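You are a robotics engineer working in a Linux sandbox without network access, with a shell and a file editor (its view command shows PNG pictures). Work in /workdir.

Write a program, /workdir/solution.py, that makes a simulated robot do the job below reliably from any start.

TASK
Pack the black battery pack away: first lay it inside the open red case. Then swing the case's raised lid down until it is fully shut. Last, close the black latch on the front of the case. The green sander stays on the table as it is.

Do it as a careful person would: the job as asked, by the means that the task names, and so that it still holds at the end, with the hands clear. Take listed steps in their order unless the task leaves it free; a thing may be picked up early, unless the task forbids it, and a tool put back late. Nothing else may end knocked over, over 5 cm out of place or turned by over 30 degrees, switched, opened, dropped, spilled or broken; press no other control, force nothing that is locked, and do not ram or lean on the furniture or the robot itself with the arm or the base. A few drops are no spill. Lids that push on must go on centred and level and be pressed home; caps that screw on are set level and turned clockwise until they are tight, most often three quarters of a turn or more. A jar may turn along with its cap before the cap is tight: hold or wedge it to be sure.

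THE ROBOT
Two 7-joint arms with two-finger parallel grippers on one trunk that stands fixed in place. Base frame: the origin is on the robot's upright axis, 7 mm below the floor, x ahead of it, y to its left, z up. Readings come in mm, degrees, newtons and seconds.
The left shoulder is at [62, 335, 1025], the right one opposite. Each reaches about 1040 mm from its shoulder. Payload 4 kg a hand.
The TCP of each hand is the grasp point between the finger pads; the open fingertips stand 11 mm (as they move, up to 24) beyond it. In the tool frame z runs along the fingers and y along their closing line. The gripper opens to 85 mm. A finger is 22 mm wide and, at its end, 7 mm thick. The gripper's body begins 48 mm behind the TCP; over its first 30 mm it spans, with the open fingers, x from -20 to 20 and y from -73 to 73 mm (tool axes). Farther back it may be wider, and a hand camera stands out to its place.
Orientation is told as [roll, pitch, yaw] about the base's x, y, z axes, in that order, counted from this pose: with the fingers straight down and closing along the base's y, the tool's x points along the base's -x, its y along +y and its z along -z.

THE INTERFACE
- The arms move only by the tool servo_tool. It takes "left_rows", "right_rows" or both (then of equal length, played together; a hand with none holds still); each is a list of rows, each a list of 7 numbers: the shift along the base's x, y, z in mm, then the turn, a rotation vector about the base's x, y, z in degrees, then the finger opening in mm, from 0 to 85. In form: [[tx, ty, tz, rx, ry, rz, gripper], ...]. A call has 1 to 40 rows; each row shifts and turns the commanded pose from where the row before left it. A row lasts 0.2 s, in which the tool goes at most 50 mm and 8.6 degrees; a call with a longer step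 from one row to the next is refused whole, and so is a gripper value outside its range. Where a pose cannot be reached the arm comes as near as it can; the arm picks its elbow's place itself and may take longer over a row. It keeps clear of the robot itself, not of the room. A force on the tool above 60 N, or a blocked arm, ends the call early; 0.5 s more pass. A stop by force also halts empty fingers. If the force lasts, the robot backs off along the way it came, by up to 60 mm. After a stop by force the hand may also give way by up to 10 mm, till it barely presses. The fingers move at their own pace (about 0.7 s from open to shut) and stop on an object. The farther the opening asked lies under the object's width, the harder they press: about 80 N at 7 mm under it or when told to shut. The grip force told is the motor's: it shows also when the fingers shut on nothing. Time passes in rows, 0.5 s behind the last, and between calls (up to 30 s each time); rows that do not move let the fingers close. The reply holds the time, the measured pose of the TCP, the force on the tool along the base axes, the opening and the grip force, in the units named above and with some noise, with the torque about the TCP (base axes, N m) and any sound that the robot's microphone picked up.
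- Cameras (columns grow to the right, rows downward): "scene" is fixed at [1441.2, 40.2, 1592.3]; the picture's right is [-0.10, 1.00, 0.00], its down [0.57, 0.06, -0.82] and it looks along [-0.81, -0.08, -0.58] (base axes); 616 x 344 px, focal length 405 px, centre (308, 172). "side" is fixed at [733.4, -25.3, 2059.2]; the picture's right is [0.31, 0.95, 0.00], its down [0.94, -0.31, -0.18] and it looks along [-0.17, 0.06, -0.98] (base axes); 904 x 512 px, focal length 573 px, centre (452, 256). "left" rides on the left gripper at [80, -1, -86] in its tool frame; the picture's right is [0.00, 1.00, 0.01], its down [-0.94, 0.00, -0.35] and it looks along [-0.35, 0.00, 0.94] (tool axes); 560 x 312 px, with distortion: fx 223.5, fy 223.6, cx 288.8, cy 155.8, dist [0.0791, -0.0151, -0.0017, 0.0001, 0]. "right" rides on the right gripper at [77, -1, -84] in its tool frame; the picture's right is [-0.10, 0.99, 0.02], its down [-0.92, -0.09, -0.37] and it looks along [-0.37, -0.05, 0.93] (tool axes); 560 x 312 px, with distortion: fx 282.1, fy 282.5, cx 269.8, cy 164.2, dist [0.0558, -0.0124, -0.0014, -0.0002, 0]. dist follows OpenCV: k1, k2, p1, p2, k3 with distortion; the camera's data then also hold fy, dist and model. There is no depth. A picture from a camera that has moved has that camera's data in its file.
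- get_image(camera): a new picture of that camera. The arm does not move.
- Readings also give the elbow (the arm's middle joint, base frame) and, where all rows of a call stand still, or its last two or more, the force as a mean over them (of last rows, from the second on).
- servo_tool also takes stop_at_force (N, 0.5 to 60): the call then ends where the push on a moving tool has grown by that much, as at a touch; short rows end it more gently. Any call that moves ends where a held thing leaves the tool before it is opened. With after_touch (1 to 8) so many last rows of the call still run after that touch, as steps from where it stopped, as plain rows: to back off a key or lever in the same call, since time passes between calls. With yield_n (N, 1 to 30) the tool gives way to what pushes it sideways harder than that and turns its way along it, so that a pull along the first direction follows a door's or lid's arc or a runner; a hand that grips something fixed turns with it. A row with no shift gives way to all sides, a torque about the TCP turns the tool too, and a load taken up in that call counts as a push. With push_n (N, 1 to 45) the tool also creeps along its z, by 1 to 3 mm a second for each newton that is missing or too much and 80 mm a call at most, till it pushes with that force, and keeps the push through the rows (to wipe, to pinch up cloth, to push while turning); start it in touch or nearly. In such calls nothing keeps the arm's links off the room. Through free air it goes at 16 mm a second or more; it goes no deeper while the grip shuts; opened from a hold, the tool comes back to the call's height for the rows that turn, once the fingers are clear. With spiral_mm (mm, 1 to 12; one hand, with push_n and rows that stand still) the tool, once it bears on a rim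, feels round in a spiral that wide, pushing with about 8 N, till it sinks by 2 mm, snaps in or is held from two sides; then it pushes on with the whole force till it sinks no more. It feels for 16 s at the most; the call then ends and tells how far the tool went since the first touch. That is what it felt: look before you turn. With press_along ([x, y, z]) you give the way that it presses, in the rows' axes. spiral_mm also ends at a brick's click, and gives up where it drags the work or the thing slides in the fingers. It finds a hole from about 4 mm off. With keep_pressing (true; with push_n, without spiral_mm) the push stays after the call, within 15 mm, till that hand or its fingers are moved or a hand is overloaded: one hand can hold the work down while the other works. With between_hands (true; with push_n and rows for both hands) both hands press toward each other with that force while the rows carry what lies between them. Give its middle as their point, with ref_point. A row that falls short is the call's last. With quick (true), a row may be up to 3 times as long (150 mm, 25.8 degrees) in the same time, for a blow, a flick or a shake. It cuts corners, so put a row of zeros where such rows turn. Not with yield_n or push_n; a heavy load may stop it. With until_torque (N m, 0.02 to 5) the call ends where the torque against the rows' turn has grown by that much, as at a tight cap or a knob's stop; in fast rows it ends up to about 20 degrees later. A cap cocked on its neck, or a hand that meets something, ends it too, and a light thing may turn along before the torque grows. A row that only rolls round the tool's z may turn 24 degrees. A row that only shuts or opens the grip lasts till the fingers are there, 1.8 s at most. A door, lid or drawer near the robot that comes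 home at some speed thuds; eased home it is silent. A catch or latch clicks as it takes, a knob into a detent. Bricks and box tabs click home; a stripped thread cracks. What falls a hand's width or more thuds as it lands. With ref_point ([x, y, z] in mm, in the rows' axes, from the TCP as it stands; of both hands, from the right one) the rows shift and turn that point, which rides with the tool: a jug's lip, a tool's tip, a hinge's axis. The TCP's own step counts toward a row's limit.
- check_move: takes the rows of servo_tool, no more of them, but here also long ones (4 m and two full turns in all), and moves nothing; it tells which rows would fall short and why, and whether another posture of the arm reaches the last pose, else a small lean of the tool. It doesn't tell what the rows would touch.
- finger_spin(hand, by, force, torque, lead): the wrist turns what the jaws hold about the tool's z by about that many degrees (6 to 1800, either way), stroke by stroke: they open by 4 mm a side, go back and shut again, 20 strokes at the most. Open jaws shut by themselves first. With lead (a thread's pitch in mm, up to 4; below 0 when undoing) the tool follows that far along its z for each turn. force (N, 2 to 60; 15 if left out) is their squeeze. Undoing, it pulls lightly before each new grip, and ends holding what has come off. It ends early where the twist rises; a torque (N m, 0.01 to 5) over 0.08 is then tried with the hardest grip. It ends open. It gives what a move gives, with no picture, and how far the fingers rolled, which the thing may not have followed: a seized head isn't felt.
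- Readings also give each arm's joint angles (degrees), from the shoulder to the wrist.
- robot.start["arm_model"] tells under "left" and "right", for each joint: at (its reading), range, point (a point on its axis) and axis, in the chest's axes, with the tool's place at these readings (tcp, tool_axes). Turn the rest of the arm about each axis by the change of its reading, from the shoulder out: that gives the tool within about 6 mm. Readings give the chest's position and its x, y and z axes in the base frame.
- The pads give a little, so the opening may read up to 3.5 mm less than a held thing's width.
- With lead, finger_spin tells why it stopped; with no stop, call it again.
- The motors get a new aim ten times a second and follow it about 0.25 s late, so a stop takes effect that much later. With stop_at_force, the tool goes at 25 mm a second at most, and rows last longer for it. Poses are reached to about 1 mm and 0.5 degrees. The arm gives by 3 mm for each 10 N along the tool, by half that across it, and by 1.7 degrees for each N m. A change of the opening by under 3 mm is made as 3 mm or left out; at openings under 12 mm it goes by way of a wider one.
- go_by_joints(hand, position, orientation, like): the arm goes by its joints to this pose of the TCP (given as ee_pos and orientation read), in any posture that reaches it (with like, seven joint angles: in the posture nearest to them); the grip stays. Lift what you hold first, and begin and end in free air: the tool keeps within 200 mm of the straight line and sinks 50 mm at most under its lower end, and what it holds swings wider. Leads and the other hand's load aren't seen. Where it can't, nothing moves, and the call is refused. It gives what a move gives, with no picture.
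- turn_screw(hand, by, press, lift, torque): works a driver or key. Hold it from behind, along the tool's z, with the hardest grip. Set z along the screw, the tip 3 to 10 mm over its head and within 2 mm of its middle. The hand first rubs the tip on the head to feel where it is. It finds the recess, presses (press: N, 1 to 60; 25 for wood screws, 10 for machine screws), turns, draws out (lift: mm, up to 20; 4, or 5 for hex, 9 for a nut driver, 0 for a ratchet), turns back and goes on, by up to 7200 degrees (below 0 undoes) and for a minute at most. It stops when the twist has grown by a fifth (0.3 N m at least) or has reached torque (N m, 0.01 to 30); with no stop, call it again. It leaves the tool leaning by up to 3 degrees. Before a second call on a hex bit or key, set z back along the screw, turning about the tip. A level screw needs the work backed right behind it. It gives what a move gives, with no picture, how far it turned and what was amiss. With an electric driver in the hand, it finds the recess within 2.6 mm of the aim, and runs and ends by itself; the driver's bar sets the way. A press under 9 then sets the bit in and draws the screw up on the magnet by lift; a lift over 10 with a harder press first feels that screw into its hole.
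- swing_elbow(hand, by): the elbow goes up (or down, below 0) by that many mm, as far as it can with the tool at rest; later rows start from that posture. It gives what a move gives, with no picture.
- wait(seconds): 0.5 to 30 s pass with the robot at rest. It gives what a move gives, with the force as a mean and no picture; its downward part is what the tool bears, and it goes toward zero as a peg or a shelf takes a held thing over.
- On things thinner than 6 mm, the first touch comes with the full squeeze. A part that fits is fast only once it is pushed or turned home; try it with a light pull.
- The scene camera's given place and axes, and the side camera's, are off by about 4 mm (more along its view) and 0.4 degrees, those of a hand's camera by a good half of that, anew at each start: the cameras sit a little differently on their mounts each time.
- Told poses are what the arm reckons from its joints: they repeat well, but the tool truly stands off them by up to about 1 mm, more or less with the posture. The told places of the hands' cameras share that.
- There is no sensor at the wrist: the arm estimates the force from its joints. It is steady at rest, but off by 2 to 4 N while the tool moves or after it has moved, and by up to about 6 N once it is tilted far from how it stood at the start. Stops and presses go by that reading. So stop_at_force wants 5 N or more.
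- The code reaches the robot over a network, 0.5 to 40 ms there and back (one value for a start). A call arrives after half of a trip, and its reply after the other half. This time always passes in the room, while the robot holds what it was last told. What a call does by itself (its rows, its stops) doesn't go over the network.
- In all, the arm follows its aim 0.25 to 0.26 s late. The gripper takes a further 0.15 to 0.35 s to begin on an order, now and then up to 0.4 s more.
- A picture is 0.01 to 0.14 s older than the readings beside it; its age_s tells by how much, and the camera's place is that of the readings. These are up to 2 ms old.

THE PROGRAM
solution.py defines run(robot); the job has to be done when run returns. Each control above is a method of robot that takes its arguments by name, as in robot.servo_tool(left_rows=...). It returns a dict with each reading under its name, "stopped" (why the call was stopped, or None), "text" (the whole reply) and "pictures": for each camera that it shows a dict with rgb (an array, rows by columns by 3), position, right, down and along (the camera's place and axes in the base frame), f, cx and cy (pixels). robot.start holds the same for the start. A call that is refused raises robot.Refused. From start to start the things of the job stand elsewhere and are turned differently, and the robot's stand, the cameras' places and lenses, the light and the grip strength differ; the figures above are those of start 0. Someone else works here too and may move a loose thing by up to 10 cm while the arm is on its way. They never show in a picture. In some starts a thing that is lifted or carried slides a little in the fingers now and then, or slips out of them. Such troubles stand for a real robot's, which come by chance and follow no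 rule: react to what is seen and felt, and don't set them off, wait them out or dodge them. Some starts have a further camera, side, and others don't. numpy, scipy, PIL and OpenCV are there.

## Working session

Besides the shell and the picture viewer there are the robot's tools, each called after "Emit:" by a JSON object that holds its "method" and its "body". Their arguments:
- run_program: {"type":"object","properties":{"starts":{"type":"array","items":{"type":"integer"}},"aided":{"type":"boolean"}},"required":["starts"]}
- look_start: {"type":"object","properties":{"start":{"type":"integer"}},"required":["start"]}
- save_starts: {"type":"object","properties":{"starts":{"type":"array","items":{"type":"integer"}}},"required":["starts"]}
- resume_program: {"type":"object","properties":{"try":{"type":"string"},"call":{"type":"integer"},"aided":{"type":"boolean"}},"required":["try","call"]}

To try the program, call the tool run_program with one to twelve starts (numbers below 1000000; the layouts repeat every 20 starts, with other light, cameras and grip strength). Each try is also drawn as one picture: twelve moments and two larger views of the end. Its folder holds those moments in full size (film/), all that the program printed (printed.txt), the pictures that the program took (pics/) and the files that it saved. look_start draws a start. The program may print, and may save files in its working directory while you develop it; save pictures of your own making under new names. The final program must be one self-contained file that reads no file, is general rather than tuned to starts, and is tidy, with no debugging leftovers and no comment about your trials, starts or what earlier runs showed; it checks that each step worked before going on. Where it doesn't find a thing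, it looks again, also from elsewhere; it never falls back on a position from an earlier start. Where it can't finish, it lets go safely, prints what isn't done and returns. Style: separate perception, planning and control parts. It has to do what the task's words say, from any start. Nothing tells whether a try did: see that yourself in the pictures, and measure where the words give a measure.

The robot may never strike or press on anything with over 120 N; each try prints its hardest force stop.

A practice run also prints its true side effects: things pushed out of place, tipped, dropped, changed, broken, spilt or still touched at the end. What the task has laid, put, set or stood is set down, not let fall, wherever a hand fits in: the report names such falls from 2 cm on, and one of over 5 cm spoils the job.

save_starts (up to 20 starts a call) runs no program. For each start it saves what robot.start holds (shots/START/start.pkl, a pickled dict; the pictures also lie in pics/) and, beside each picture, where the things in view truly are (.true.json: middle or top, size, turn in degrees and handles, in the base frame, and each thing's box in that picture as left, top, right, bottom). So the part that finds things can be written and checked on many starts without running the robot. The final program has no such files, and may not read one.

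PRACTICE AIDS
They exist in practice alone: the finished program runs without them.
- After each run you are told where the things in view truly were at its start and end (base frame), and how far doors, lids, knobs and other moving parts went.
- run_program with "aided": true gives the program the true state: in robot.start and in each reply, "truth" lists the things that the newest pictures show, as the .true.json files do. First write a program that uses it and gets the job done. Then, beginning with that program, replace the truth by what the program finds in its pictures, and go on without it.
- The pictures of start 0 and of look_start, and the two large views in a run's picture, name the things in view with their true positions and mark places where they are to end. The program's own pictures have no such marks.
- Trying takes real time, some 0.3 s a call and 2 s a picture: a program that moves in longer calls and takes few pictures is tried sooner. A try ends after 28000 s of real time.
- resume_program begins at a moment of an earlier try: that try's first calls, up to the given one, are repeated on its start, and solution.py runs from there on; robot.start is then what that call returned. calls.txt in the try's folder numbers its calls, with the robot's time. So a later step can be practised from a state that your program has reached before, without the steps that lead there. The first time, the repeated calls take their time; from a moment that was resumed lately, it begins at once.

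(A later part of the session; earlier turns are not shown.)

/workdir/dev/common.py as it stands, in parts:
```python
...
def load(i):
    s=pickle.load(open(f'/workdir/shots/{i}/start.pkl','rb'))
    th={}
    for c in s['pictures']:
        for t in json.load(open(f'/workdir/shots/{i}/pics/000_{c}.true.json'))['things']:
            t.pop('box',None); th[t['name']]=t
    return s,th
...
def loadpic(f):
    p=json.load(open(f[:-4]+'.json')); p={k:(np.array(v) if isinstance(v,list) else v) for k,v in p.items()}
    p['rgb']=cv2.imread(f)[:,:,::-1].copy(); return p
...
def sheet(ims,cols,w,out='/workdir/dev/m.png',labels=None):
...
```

Emit:
{"method": "run_program", "body": {"starts": [2201,2223,2245,2267,2289,2311,2333,2355,2377,2399]}}

```text
start 2201: the program ran to its end; ended at 117 s after 63 calls; force stops 0; side effects: none; picture: runs/021_start2201/film.png
truly, at the start (base frame, mm): battery pack middle [352.0, -104.0, 724.0], turned -149.0 degrees; red router bit case top [802.0, 25.0, 707.0], turned 175.0 degrees; router bit case lid middle [785.0, -170.0, 881.0], turned to 105.0 degrees (shut 0.0, open 105.0); router bit case latch middle [708.0, 187.0, 745.0], turned to 80.0 degrees (shut 0.0, open 80.0)
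truly, at the end (base frame, mm): red router bit case top [804.0, 20.0, 707.0], turned 176.0 degrees; router bit case lid middle [803.0, 21.0, 795.0], turned to -0.0 degrees (shut 0.0, open 105.0); router bit case latch middle [707.0, 165.0, 759.0], turned to 0.0 degrees (shut 0.0, open 80.0); detail sander pad middle [608.0, 86.0, 740.0], turned to -0.1 degrees (shut 0.0, open 360.0); detail sander switch middle [547.0, 38.0, 762.0], turned to -0.0 degrees (shut 0.0, open 36.0); detail sander middle [519.0, 12.0, 729.0], turned -51.0 degrees; router bit case middle [805.0, 42.0, 732.0], turned 176.0 degrees; timber batten middle [940.0, -208.0, 710.0], turned 166.0 degrees; timber stud middle [1005.0, -282.0, 746.0], turned -7.0 degrees
truly, parts that move: router bit case lid turns from 0 (shut) to 105 (open) degrees: 105 at the start, -0 to 105 on the way, -0 at the end; router bit case latch turns from 0 (shut) to 80 (open) degrees: 80 at the start, -0 to 80 on the way, 0 at the end; detail sander switch turns from 0 (shut) to 36 (open) degrees: -0 at the start, -0 to -0 on the way, -0 at the end; detail sander pad turns from 0 (shut) to 360 (open) degrees: 0 at the start, -0.1 to 0 on the way, -0.1 at the end
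The battery pack is in the case, the lid is shut and the latch is closed.

start 2223: the program ran to its end; ended at 133 s after 71 calls; force stops 0; side effects: none; picture: runs/021_start2223/film.png
truly, at the start (base frame, mm): battery pack middle [412.0, -126.0, 814.0], turned 175.0 degrees; red router bit case top [867.0, 66.0, 795.0], turned 177.0 degrees; router bit case lid middle [854.0, -156.0, 994.0], turned to 105.0 degrees (shut 0.0, open 105.0); router bit case latch middle [754.0, 249.0, 839.0], turned to 80.0 degrees (shut 0.0, open 80.0)
truly, at the end (base frame, mm): battery pack middle [802.0, 97.0, 821.0], turned 163.0 degrees; red router bit case top [869.0, 61.0, 795.0], turned 178.0 degrees; router bit case lid middle [869.0, 62.0, 895.0], turned to -0.0 degrees (shut 0.0, open 105.0); router bit case latch middle [753.0, 222.0, 855.0], turned to 0.0 degrees (shut 0.0, open 80.0); detail sander pad middle [640.0, 119.0, 833.0], turned to 0.0 degrees (shut 0.0, open 360.0); detail sander switch middle [571.0, 63.0, 859.0], turned to -0.0 degrees (shut 0.0, open 36.0); detail sander middle [540.0, 33.0, 821.0], turned -49.0 degrees; router bit case middle [870.0, 87.0, 824.0], turned 178.0 degrees; timber batten middle [1028.0, -204.0, 799.0], turned 168.0 degrees
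truly, parts that move: router bit case lid turns from 0 (shut) to 105 (open) degrees: 105 at the start, -0 to 105 on the way, -0 at the end; router bit case latch turns from 0 (shut) to 80 (open) degrees: 80 at the start, -0 to 80 on the way, 0 at the end; detail sander switch turns from 0 (shut) to 36 (open) degrees: -0 at the start, -0 to -0 on the way, -0 at the end; detail sander pad turns from 0 (shut) to 360 (open) degrees: 0 at the start, 0 to 0 on the way, 0 at the end
The battery pack is in the case, the lid is shut and the latch is closed.

start 2245: the program ran to its end; ended at 120 s after 61 calls; force stops 0; side effects: none; picture: runs/021_start2245/film.png
truly, at the start (base frame, mm): battery pack middle [382.0, -100.0, 819.0], turned -99.0 degrees; red router bit case top [884.0, -38.0, 800.0], turned 166.0 degrees; router bit case lid middle [831.0, -253.0, 997.0], turned to 105.0 degrees (shut 0.0, open 105.0); router bit case latch middle [807.0, 161.0, 843.0], turned to 80.0 degrees (shut 0.0, open 80.0)
truly, at the end (base frame, mm): battery pack middle [804.0, 15.0, 825.0], turned -23.0 degrees; red router bit case top [885.0, -42.0, 800.0], turned 167.0 degrees; router bit case lid middle [885.0, -41.0, 899.0], turned to -0.0 degrees (shut 0.0, open 105.0); router bit case latch middle [802.0, 137.0, 859.0], turned to 0.0 degrees (shut 0.0, open 80.0); detail sander pad middle [668.0, 39.0, 838.0], turned to 0.0 degrees (shut 0.0, open 360.0); detail sander switch middle [592.0, -8.0, 863.0], turned to -0.0 degrees (shut 0.0, open 36.0); detail sander middle [557.0, -33.0, 825.0], turned -57.0 degrees; router bit case middle [891.0, -17.0, 828.0], turned 167.0 degrees; timber batten middle [1006.0, -333.0, 804.0],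 turned 160.0 degrees
truly, parts that move: router bit case lid turns from 0 (shut) to 105 (open) degrees: 105 at the start, -0 to 105 on the way, -0 at the end; router bit case latch turns from 0 (shut) to 80 (open) degrees: 80 at the start, -0 to 80 on the way, 0 at the end; detail sander switch turns from 0 (shut) to 36 (open) degrees: -0 at the start, -0 to -0 on the way, -0 at the end; detail sander pad turns from 0 (shut) to 360 (open) degrees: 0 at the start, 0 to 0 on the way, 0 at the end
The battery pack is in the case, the lid is shut and the latch is closed.

start 2267: the program ran to its end; ended at 118 s after 64 calls; force stops 0; side effects: none; picture: runs/021_start2267/film.png
truly, at the start (base frame, mm): battery pack middle [430.0, -126.0, 745.0], turned 174.0 degrees; red router bit case top [827.0, -14.0, 728.0], turned 170.0 degrees; router bit case lid middle [791.0, -215.0, 910.0], turned to 105.0 degrees (shut 0.0, open 105.0); router bit case latch middle [746.0, 164.0, 768.0], turned to 80.0 degrees (shut 0.0, open 80.0); detail sander switch middle [563.0, 24.0, 786.0], turned to -0.0 degrees (shut 0.0, open 36.0)
truly, at the end (base frame, mm): battery pack middle [764.0, 23.0, 751.0], turned 157.0 degrees; red router bit case top [830.0, -20.0, 728.0], turned 171.0 degrees; router bit case lid middle [829.0, -20.0, 819.0], turned to -0.0 degrees (shut 0.0, open 105.0); router bit case latch middle [742.0, 139.0, 783.0], turned to 0.0 degrees (shut 0.0, open 80.0); detail sander pad middle [632.0, 68.0, 763.0], turned to -2.5 degrees (shut 0.0, open 360.0); detail sander switch middle [563.0, 24.0, 786.0], turned to -0.0 degrees (shut 0.0, open 36.0); detail sander middle [531.0, 0.0, 751.0], turned -56.0 degrees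; router bit case middle [833.0, 3.0, 754.0], turned 171.0 degrees; timber batten middle [949.0, -270.0, 731.0], turned 161.0 degrees; timber stud middle [1007.0, -350.0, 771.0], turned -12.0 degrees
truly, parts that move: router bit case lid turns from 0 (shut) to 105 (open) degrees: 105 at the start, -0 to 105 on the way, -0 at the end; router bit case latch turns from 0 (shut) to 80 (open) degrees: 80 at the start, -0 to 80 on the way, 0 at the end; detail sander switch turns from 0 (shut) to 36 (open) degrees: -0 at the start, -0 to -0 on the way, -0 at the end; detail sander pad turns from 0 (shut) to 360 (open) degrees: -2.5 at the start, -2.5 to -2.5 on the way, -2.5 at the end
The battery pack is in the case, the lid is shut and the latch is closed.

start 2289: the program ran to its end; ended at 118 s after 64 calls; force stops 0; side effects: none; picture: runs/021_start2289/film.png
truly, at the start (base frame, mm): battery pack middle [404.0, -101.0, 747.0], turned -78.0 degrees; red router bit case top [826.0, 33.0, 729.0], turned 168.0 degrees; router bit case lid middle [784.0, -163.0, 908.0], turned to 105.0 degrees (shut 0.0, open 105.0); router bit case latch middle [751.0, 210.0, 769.0], turned to 80.0 degrees (shut 0.0, open 80.0)
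truly, at the end (base frame, mm): battery pack middle [737.0, 21.0, 752.0], turned -20.0 degrees; red router bit case top [829.0, 32.0, 729.0], turned 169.0 degrees; router bit case lid middle [829.0, 32.0, 819.0], turned to -0.0 degrees (shut 0.0, open 105.0); router bit case latch middle [749.0, 191.0, 783.0], turned to 0.0 degrees (shut 0.0, open 80.0); detail sander switch middle [563.0, 33.0, 786.0], turned to -0.0 degrees (shut 0.0, open 36.0); detail sander middle [536.0, 5.0, 752.0], turned -47.0 degrees; detail sander pad middle [622.0, 86.0, 764.0], turned to 0.0 degrees (shut 0.0, open 360.0); router bit case middle [833.0, 54.0, 755.0], turned 169.0 degrees; timber batten middle [982.0, -189.0, 733.0], turned 171.0 degrees
truly, parts that move: router bit case lid turns from 0 (shut) to 105 (open) degrees: 105 at the start, -0 to 105 on the way, -0 at the end; router bit case latch turns from 0 (shut) to 80 (open) degrees: 80 at the start, -0 to 80 on the way, 0 at the end; detail sander pad turns from 0 (shut) to 360 (open) degrees: 0 at the start, 0 to 0 on the way, 0 at the end; detail sander switch turns from 0 (shut) to 36 (open) degrees: -0 at the start, -0 to -0 on the way, -0 at the end
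The battery pack is in the case, the lid is shut and the latch is closed.

start 2311: the program ran to its end; ended at 118 s after 61 calls; force stops 0; side effects: none; picture: runs/021_start2311/film.png
truly, at the start (base frame, mm): battery pack middle [341.0, -82.0, 733.0], turned 116.0 degrees; red router bit case top [794.0, 16.0, 716.0], turned 171.0 degrees; router bit case lid middle [763.0, -177.0, 891.0], turned to 105.0 degrees (shut 0.0, open 105.0); router bit case latch middle [712.0, 186.0, 755.0], turned to 80.0 degrees (shut 0.0, open 80.0); detail sander switch middle [529.0, 41.0, 772.0], turned to -0.0 degrees (shut 0.0, open 36.0)
truly, at the end (base frame, mm): battery pack middle [727.0, 58.0, 739.0], turned 158.0 degrees; red router bit case top [795.0, 14.0, 716.0], turned 171.0 degrees; router bit case lid middle [794.0, 14.0, 804.0], turned to -0.0 degrees (shut 0.0, open 105.0); router bit case latch middle [709.0, 166.0, 769.0], turned to 0.0 degrees (shut 0.0, open 80.0); detail sander pad middle [592.0, 87.0, 750.0], turned to -0.0 degrees (shut 0.0, open 360.0); detail sander switch middle [529.0, 41.0, 772.0], turned to -0.0 degrees (shut 0.0, open 36.0); detail sander middle [500.0, 16.0, 739.0], turned -53.0 degrees; router bit case middle [798.0, 36.0, 741.0], turned 171.0 degrees; timber batten middle [916.0, -217.0, 720.0], turned 165.0 degrees; timber stud middle [978.0, -293.0, 755.0], turned -9.0 degrees
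truly, parts that move: router bit case lid turns from 0 (shut) to 105 (open) degrees: 105 at the start, -0 to 105 on the way, -0 at the end; router bit case latch turns from 0 (shut) to 80 (open) degrees: 80 at the start, -0 to 80 on the way, 0 at the end; detail sander switch turns from 0 (shut) to 36 (open) degrees: -0 at the start, -0 to -0 on the way, -0 at the end; detail sander pad turns from 0 (shut) to 360 (open) degrees: -0 at the start, -0 to -0 on the way, -0 at the end
The battery pack is in the case, the lid is shut and the latch is closed.

start 2333: the program ran to its end; ended at 116 s after 66 calls; force stops 0; side effects: none; picture: runs/021_start2333/film.png
truly, at the start (base frame, mm): battery pack middle [318.0, -148.0, 738.0], turned -78.0 degrees; red router bit case top [750.0, -122.0, 721.0], turned 157.0 degrees; router bit case lid middle [672.0, -307.0, 900.0], turned to 105.0 degrees (shut 0.0, open 105.0); router bit case latch middle [710.0, 66.0, 760.0], turned to 80.0 degrees (shut 0.0, open 80.0); detail sander switch middle [496.0, -66.0, 778.0], turned to -0.0 degrees (shut 0.0, open 36.0); detail sander middle [463.0, -88.0, 744.0], turned -59.0 degrees
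truly, at the end (base frame, mm): battery pack middle [688.0, -62.0, 744.0], turned -32.0 degrees; red router bit case top [751.0, -126.0, 721.0], turned 158.0 degrees; router bit case lid middle [751.0, -125.0, 811.0], turned to -0.0 degrees (shut 0.0, open 105.0); router bit case latch middle [702.0, 46.0, 775.0], turned to -0.0 degrees (shut 0.0, open 80.0); detail sander switch middle [496.0, -66.0, 778.0], turned to -0.0 degrees (shut 0.0, open 36.0); detail sander pad middle [565.0, -25.0, 755.0], turned to 0.0 degrees (shut 0.0, open 360.0); detail sander middle [463.0, -88.0, 744.0], turned -59.0 degrees; router bit case middle [760.0, -105.0, 747.0], turned 158.0 degrees; timber batten middle [862.0, -370.0, 724.0], turned 159.0 degrees
truly, parts that move: router bit case lid turns from 0 (shut) to 105 (open) degrees: 105 at the start, -0 to 105 on the way, -0 at the end; router bit case latch turns from 0 (shut) to 80 (open) degrees: 80 at the start, -0 to 80 on the way, -0 at the end; detail sander switch turns from 0 (shut) to 36 (open) degrees: -0 at the start, -0 to -0 on the way, -0 at the end; detail sander pad turns from 0 (shut) to 360 (open) degrees: 0 at the start, 0 to 0 on the way, 0 at the end
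The battery pack is in the case, the lid is shut and the latch is closed.

start 2355: the program ran to its end; ended at 121 s after 61 calls; force stops 0; side effects: none; picture: runs/021_start2355/film.png
truly, at the start (base frame, mm): battery pack middle [401.0, -116.0, 805.0], turned -37.0 degrees; red router bit case top [848.0, 49.0, 786.0], turned 167.0 degrees; router bit case lid middle [799.0, -161.0, 979.0], turned to 105.0 degrees (shut 0.0, open 105.0); router bit case latch middle [771.0, 241.0, 829.0], turned to 80.0 degrees (shut 0.0, open 80.0)
truly, at the end (base frame, mm): battery pack middle [777.0, 97.0, 811.0], turned -18.0 degrees; red router bit case top [847.0, 45.0, 786.0], turned 168.0 degrees; router bit case lid middle [847.0, 45.0, 883.0], turned to -0.0 degrees (shut 0.0, open 105.0); router bit case latch middle [764.0, 218.0, 844.0], turned to 0.0 degrees (shut 0.0, open 80.0); detail sander switch middle [563.0, 43.0, 848.0], turned to -0.0 degrees (shut 0.0, open 36.0); detail sander middle [534.0, 13.0, 811.0], turned -48.0 degrees; detail sander pad middle [629.0, 99.0, 823.0], turned to 0.0 degrees (shut 0.0, open 360.0); router bit case middle [853.0, 69.0, 814.0], turned 168.0 degrees; timber batten middle [1011.0, -206.0, 790.0], turned 169.0 degrees
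truly, parts that move: router bit case lid turns from 0 (shut) to 105 (open) degrees: 105 at the start, -0 to 105 on the way, -0 at the end; router bit case latch turns from 0 (shut) to 80 (open) degrees: 80 at the start, -0 to 80 on the way, 0 at the end; detail sander pad turns from 0 (shut) to 360 (open) degrees: 0 at the start, 0 to 0 on the way, 0 at the end; detail sander switch turns from 0 (shut) to 36 (open) degrees: -0 at the start, -0 to -0 on the way, -0 at the end
The battery pack is in the case, the lid is shut and the latch is closed.

start 2377: the program ran to its end; ended at 121 s after 64 calls; force stops 0; side effects: none; picture: runs/021_start2377/film.png
truly, at the start (base frame, mm): battery pack middle [434.0, -143.0, 824.0], turned 89.0 degrees; red router bit case top [901.0, 26.0, 804.0], turned 176.0 degrees; router bit case lid middle [887.0, -196.0, 1003.0], turned to 105.0 degrees (shut 0.0, open 105.0); router bit case latch middle [789.0, 209.0, 848.0], turned to 80.0 degrees (shut 0.0, open 80.0)
truly, at the end (base frame, mm): battery pack middle [817.0, 64.0, 830.0], turned 161.0 degrees; red router bit case top [902.0, 24.0, 804.0], turned 177.0 degrees; router bit case lid middle [902.0, 24.0, 905.0], turned to -0.0 degrees (shut 0.0, open 105.0); router bit case latch middle [788.0, 186.0, 864.0], turned to 0.0 degrees (shut 0.0, open 80.0); detail sander pad middle [674.0, 80.0, 843.0], turned to 0.0 degrees (shut 0.0, open 360.0); detail sander switch middle [605.0, 24.0, 868.0], turned to -0.0 degrees (shut 0.0, open 36.0); detail sander middle [574.0, -6.0, 830.0], turned -50.0 degrees; router bit case middle [904.0, 49.0, 833.0], turned 177.0 degrees; timber batten middle [1061.0, -245.0, 808.0], turned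 168.0 degrees
truly, parts that move: router bit case lid turns from 0 (shut) to 105 (open) degrees: 105 at the start, -0 to 105 on the way, -0 at the end; router bit case latch turns from 0 (shut) to 80 (open) degrees: 80 at the start, -0 to 80 on the way, 0 at the end; detail sander switch turns from 0 (shut) to 36 (open) degrees: -0 at the start, -0 to -0 on the way, -0 at the end; detail sander pad turns from 0 (shut) to 360 (open) degrees: 0 at the start, 0 to 0 on the way, 0 at the end
The battery pack is in the case, the lid is shut and the latch is closed.

start 2399: the program ran to its end; ended at 116 s after 60 calls; force stops 0; side effects: none; picture: runs/021_start2399/film.png
truly, at the start (base frame, mm): battery pack middle [351.0, -79.0, 746.0], turned 93.0 degrees; red router bit case top [766.0, 73.0, 729.0], turned 177.0 degrees; router bit case lid middle [756.0, -130.0, 911.0], turned to 105.0 degrees (shut 0.0, open 105.0); router bit case latch middle [661.0, 239.0, 769.0], turned to 80.0 degrees (shut 0.0, open 80.0); detail sander switch middle [499.0, 76.0, 787.0], turned to -0.0 degrees (shut 0.0, open 36.0); detail sander middle [471.0, 48.0, 752.0], turned -49.0 degrees; detail sander pad middle [561.0, 129.0, 764.0], turned to -1.1 degrees (shut 0.0, open 360.0)
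truly, at the end (base frame, mm): battery pack middle [689.0, 107.0, 752.0], turned 161.0 degrees; red router bit case top [767.0, 70.0, 729.0], turned 178.0 degrees; router bit case lid middle [766.0, 71.0, 820.0], turned to -0.0 degrees (shut 0.0, open 105.0); router bit case latch middle [660.0, 218.0, 784.0], turned to 0.0 degrees (shut 0.0, open 80.0); detail sander pad middle [561.0, 129.0, 764.0], turned to -0.9 degrees (shut 0.0, open 360.0); detail sander switch middle [499.0, 76.0, 787.0], turned to -0.0 degrees (shut 0.0, open 36.0); detail sander middle [471.0, 48.0, 752.0], turned -49.0 degrees; router bit case middle [767.0, 94.0, 755.0], turned 178.0 degrees; timber batten middle [920.0, -164.0, 732.0], turned 169.0 degrees; timber stud middle [987.0, -239.0, 772.0], turned -5.0 degrees
truly, parts that move: router bit case lid turns from 0 (shut) to 105 (open) degrees: 105 at the start, -0 to 105 on the way, -0 at the end; router bit case latch turns from 0 (shut) to 80 (open) degrees: 80 at the start, 0 to 80 on the way, 0 at the end; detail sander switch turns from 0 (shut) to 36 (open) degrees: -0 at the start, -0 to -0 on the way, -0 at the end; detail sander pad turns from 0 (shut) to 360 (open) degrees: -1.1 at the start, -1.1 to -0.9 on the way, -0.9 at the end
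The battery pack is in the case, the lid is shut and the latch is closed.
```

```bash
cd /workdir/dev && python - <<'E'
from common import *
import glob,os,json
ims=[];lab=[];ex=[];exl=[]
for d in sorted(glob.glob('/workdir/runs/02[01]_start*')):
    st=d.split('start')[-1]
    fs=sorted(glob.glob(d+'/pics/*.png'))
    k=max(i for i,f in enumerate(fs) if 'scene' in f)
    after=[f for f in fs[k:] if 'left' in f]; before=[f for f in fs[:k] if 'left' in f][2:]
    z=[round(json.load(open(f[:-4]+'.json'))['position'][2]) for f in before]
    print(st,[x-z[0] for x in z],len(after))
    ims.append(loadpic(after[2])['rgb']); lab.append(st)
    if len(before)>4:
        for f in before: ex.append(loadpic(f)['rgb']); exl.append(st+' '+os.path.basename(f)[:3])
sheet(ims,5,280,labels=lab); sheet(ex,7,230,out='/workdir/dev/m2.png',labels=exl)
E
cmp /workdir/solution.py /workdir/runs/021_start2399/solution.py && echo same
```

```text
2000 [0, -102, -175] 8
2022 [0, -105, -104, -152, -104, -146, -103, -153, -102, -150] 8
2044 [0, -109, -174] 8
2066 [0, -103, -101, -173] 8
2088 [0, -104, -176] 8
2110 [0, -109, -107, -164] 8
2132 [0, -108, -177, 1, -108, -176] 8
2154 [0, -108, -177] 8
2176 [0, -110, -178] 8
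2198 [0, -105, -173] 8
2201 [0, -108, -175] 8
2223 [0, -101, -146, -101, -174] 8
2245 [0, -102, -169] 8
2267 [0, -108, -176] 8
2289 [0, -108, -174] 8
2311 [0, -108, -178] 8
2333 [0, -107, -106, -172] 8
2355 [0, -103, -173] 8
2377 [0, -102, -174] 8
2399 [0, -107, -177] 8
same
```

View /workdir/dev/m.png

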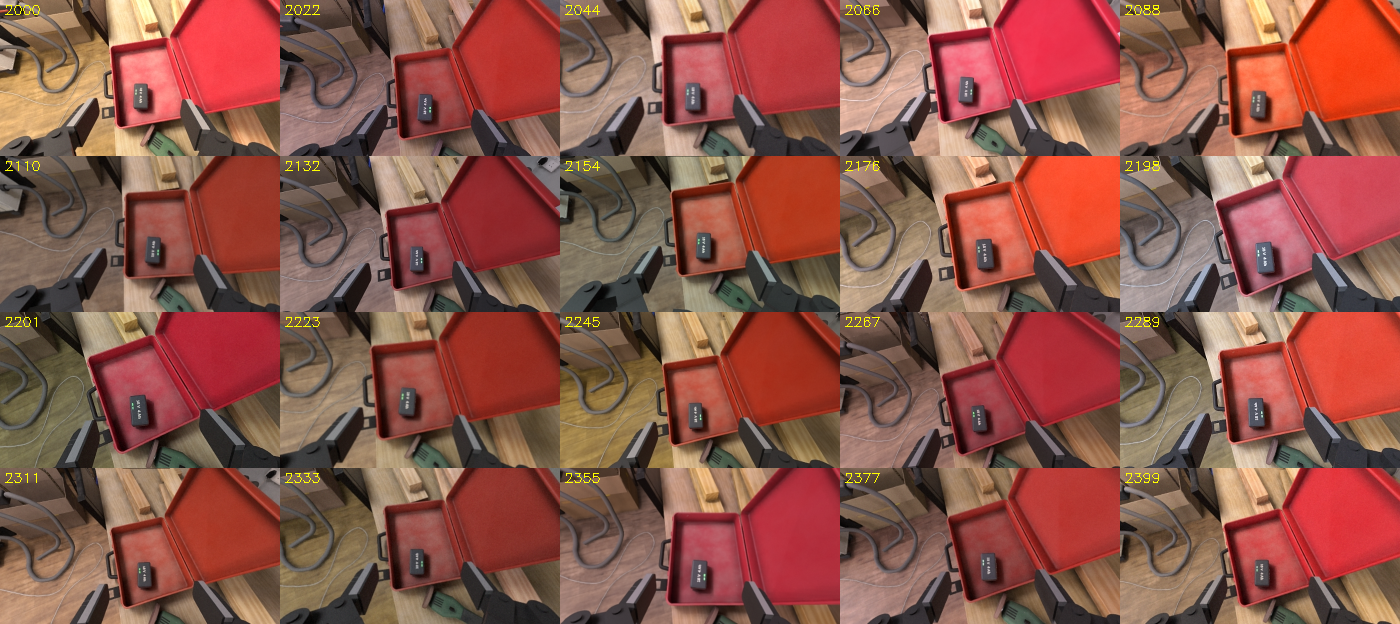

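View /workdir/dev/m2.png

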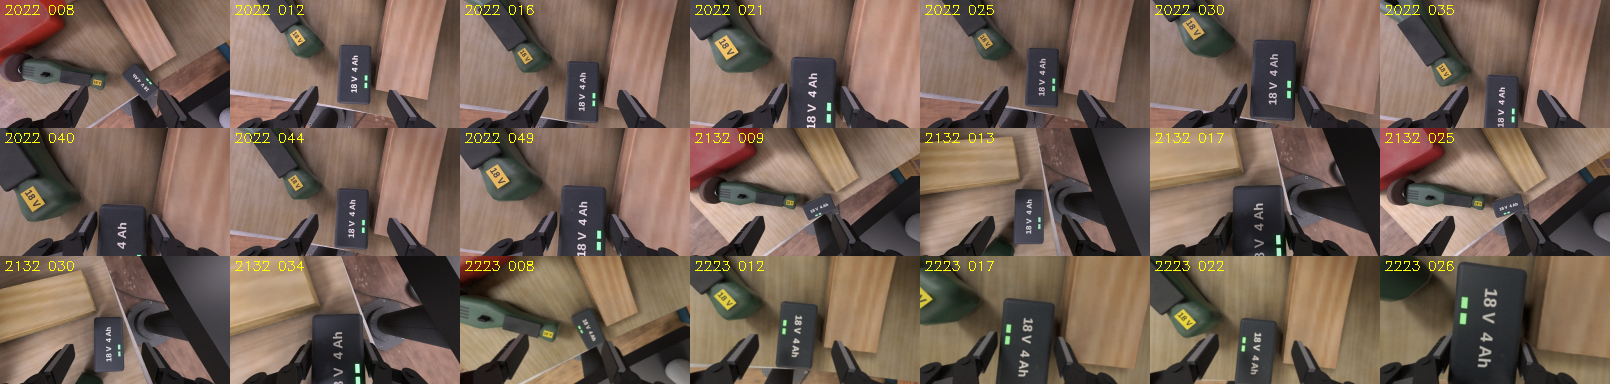

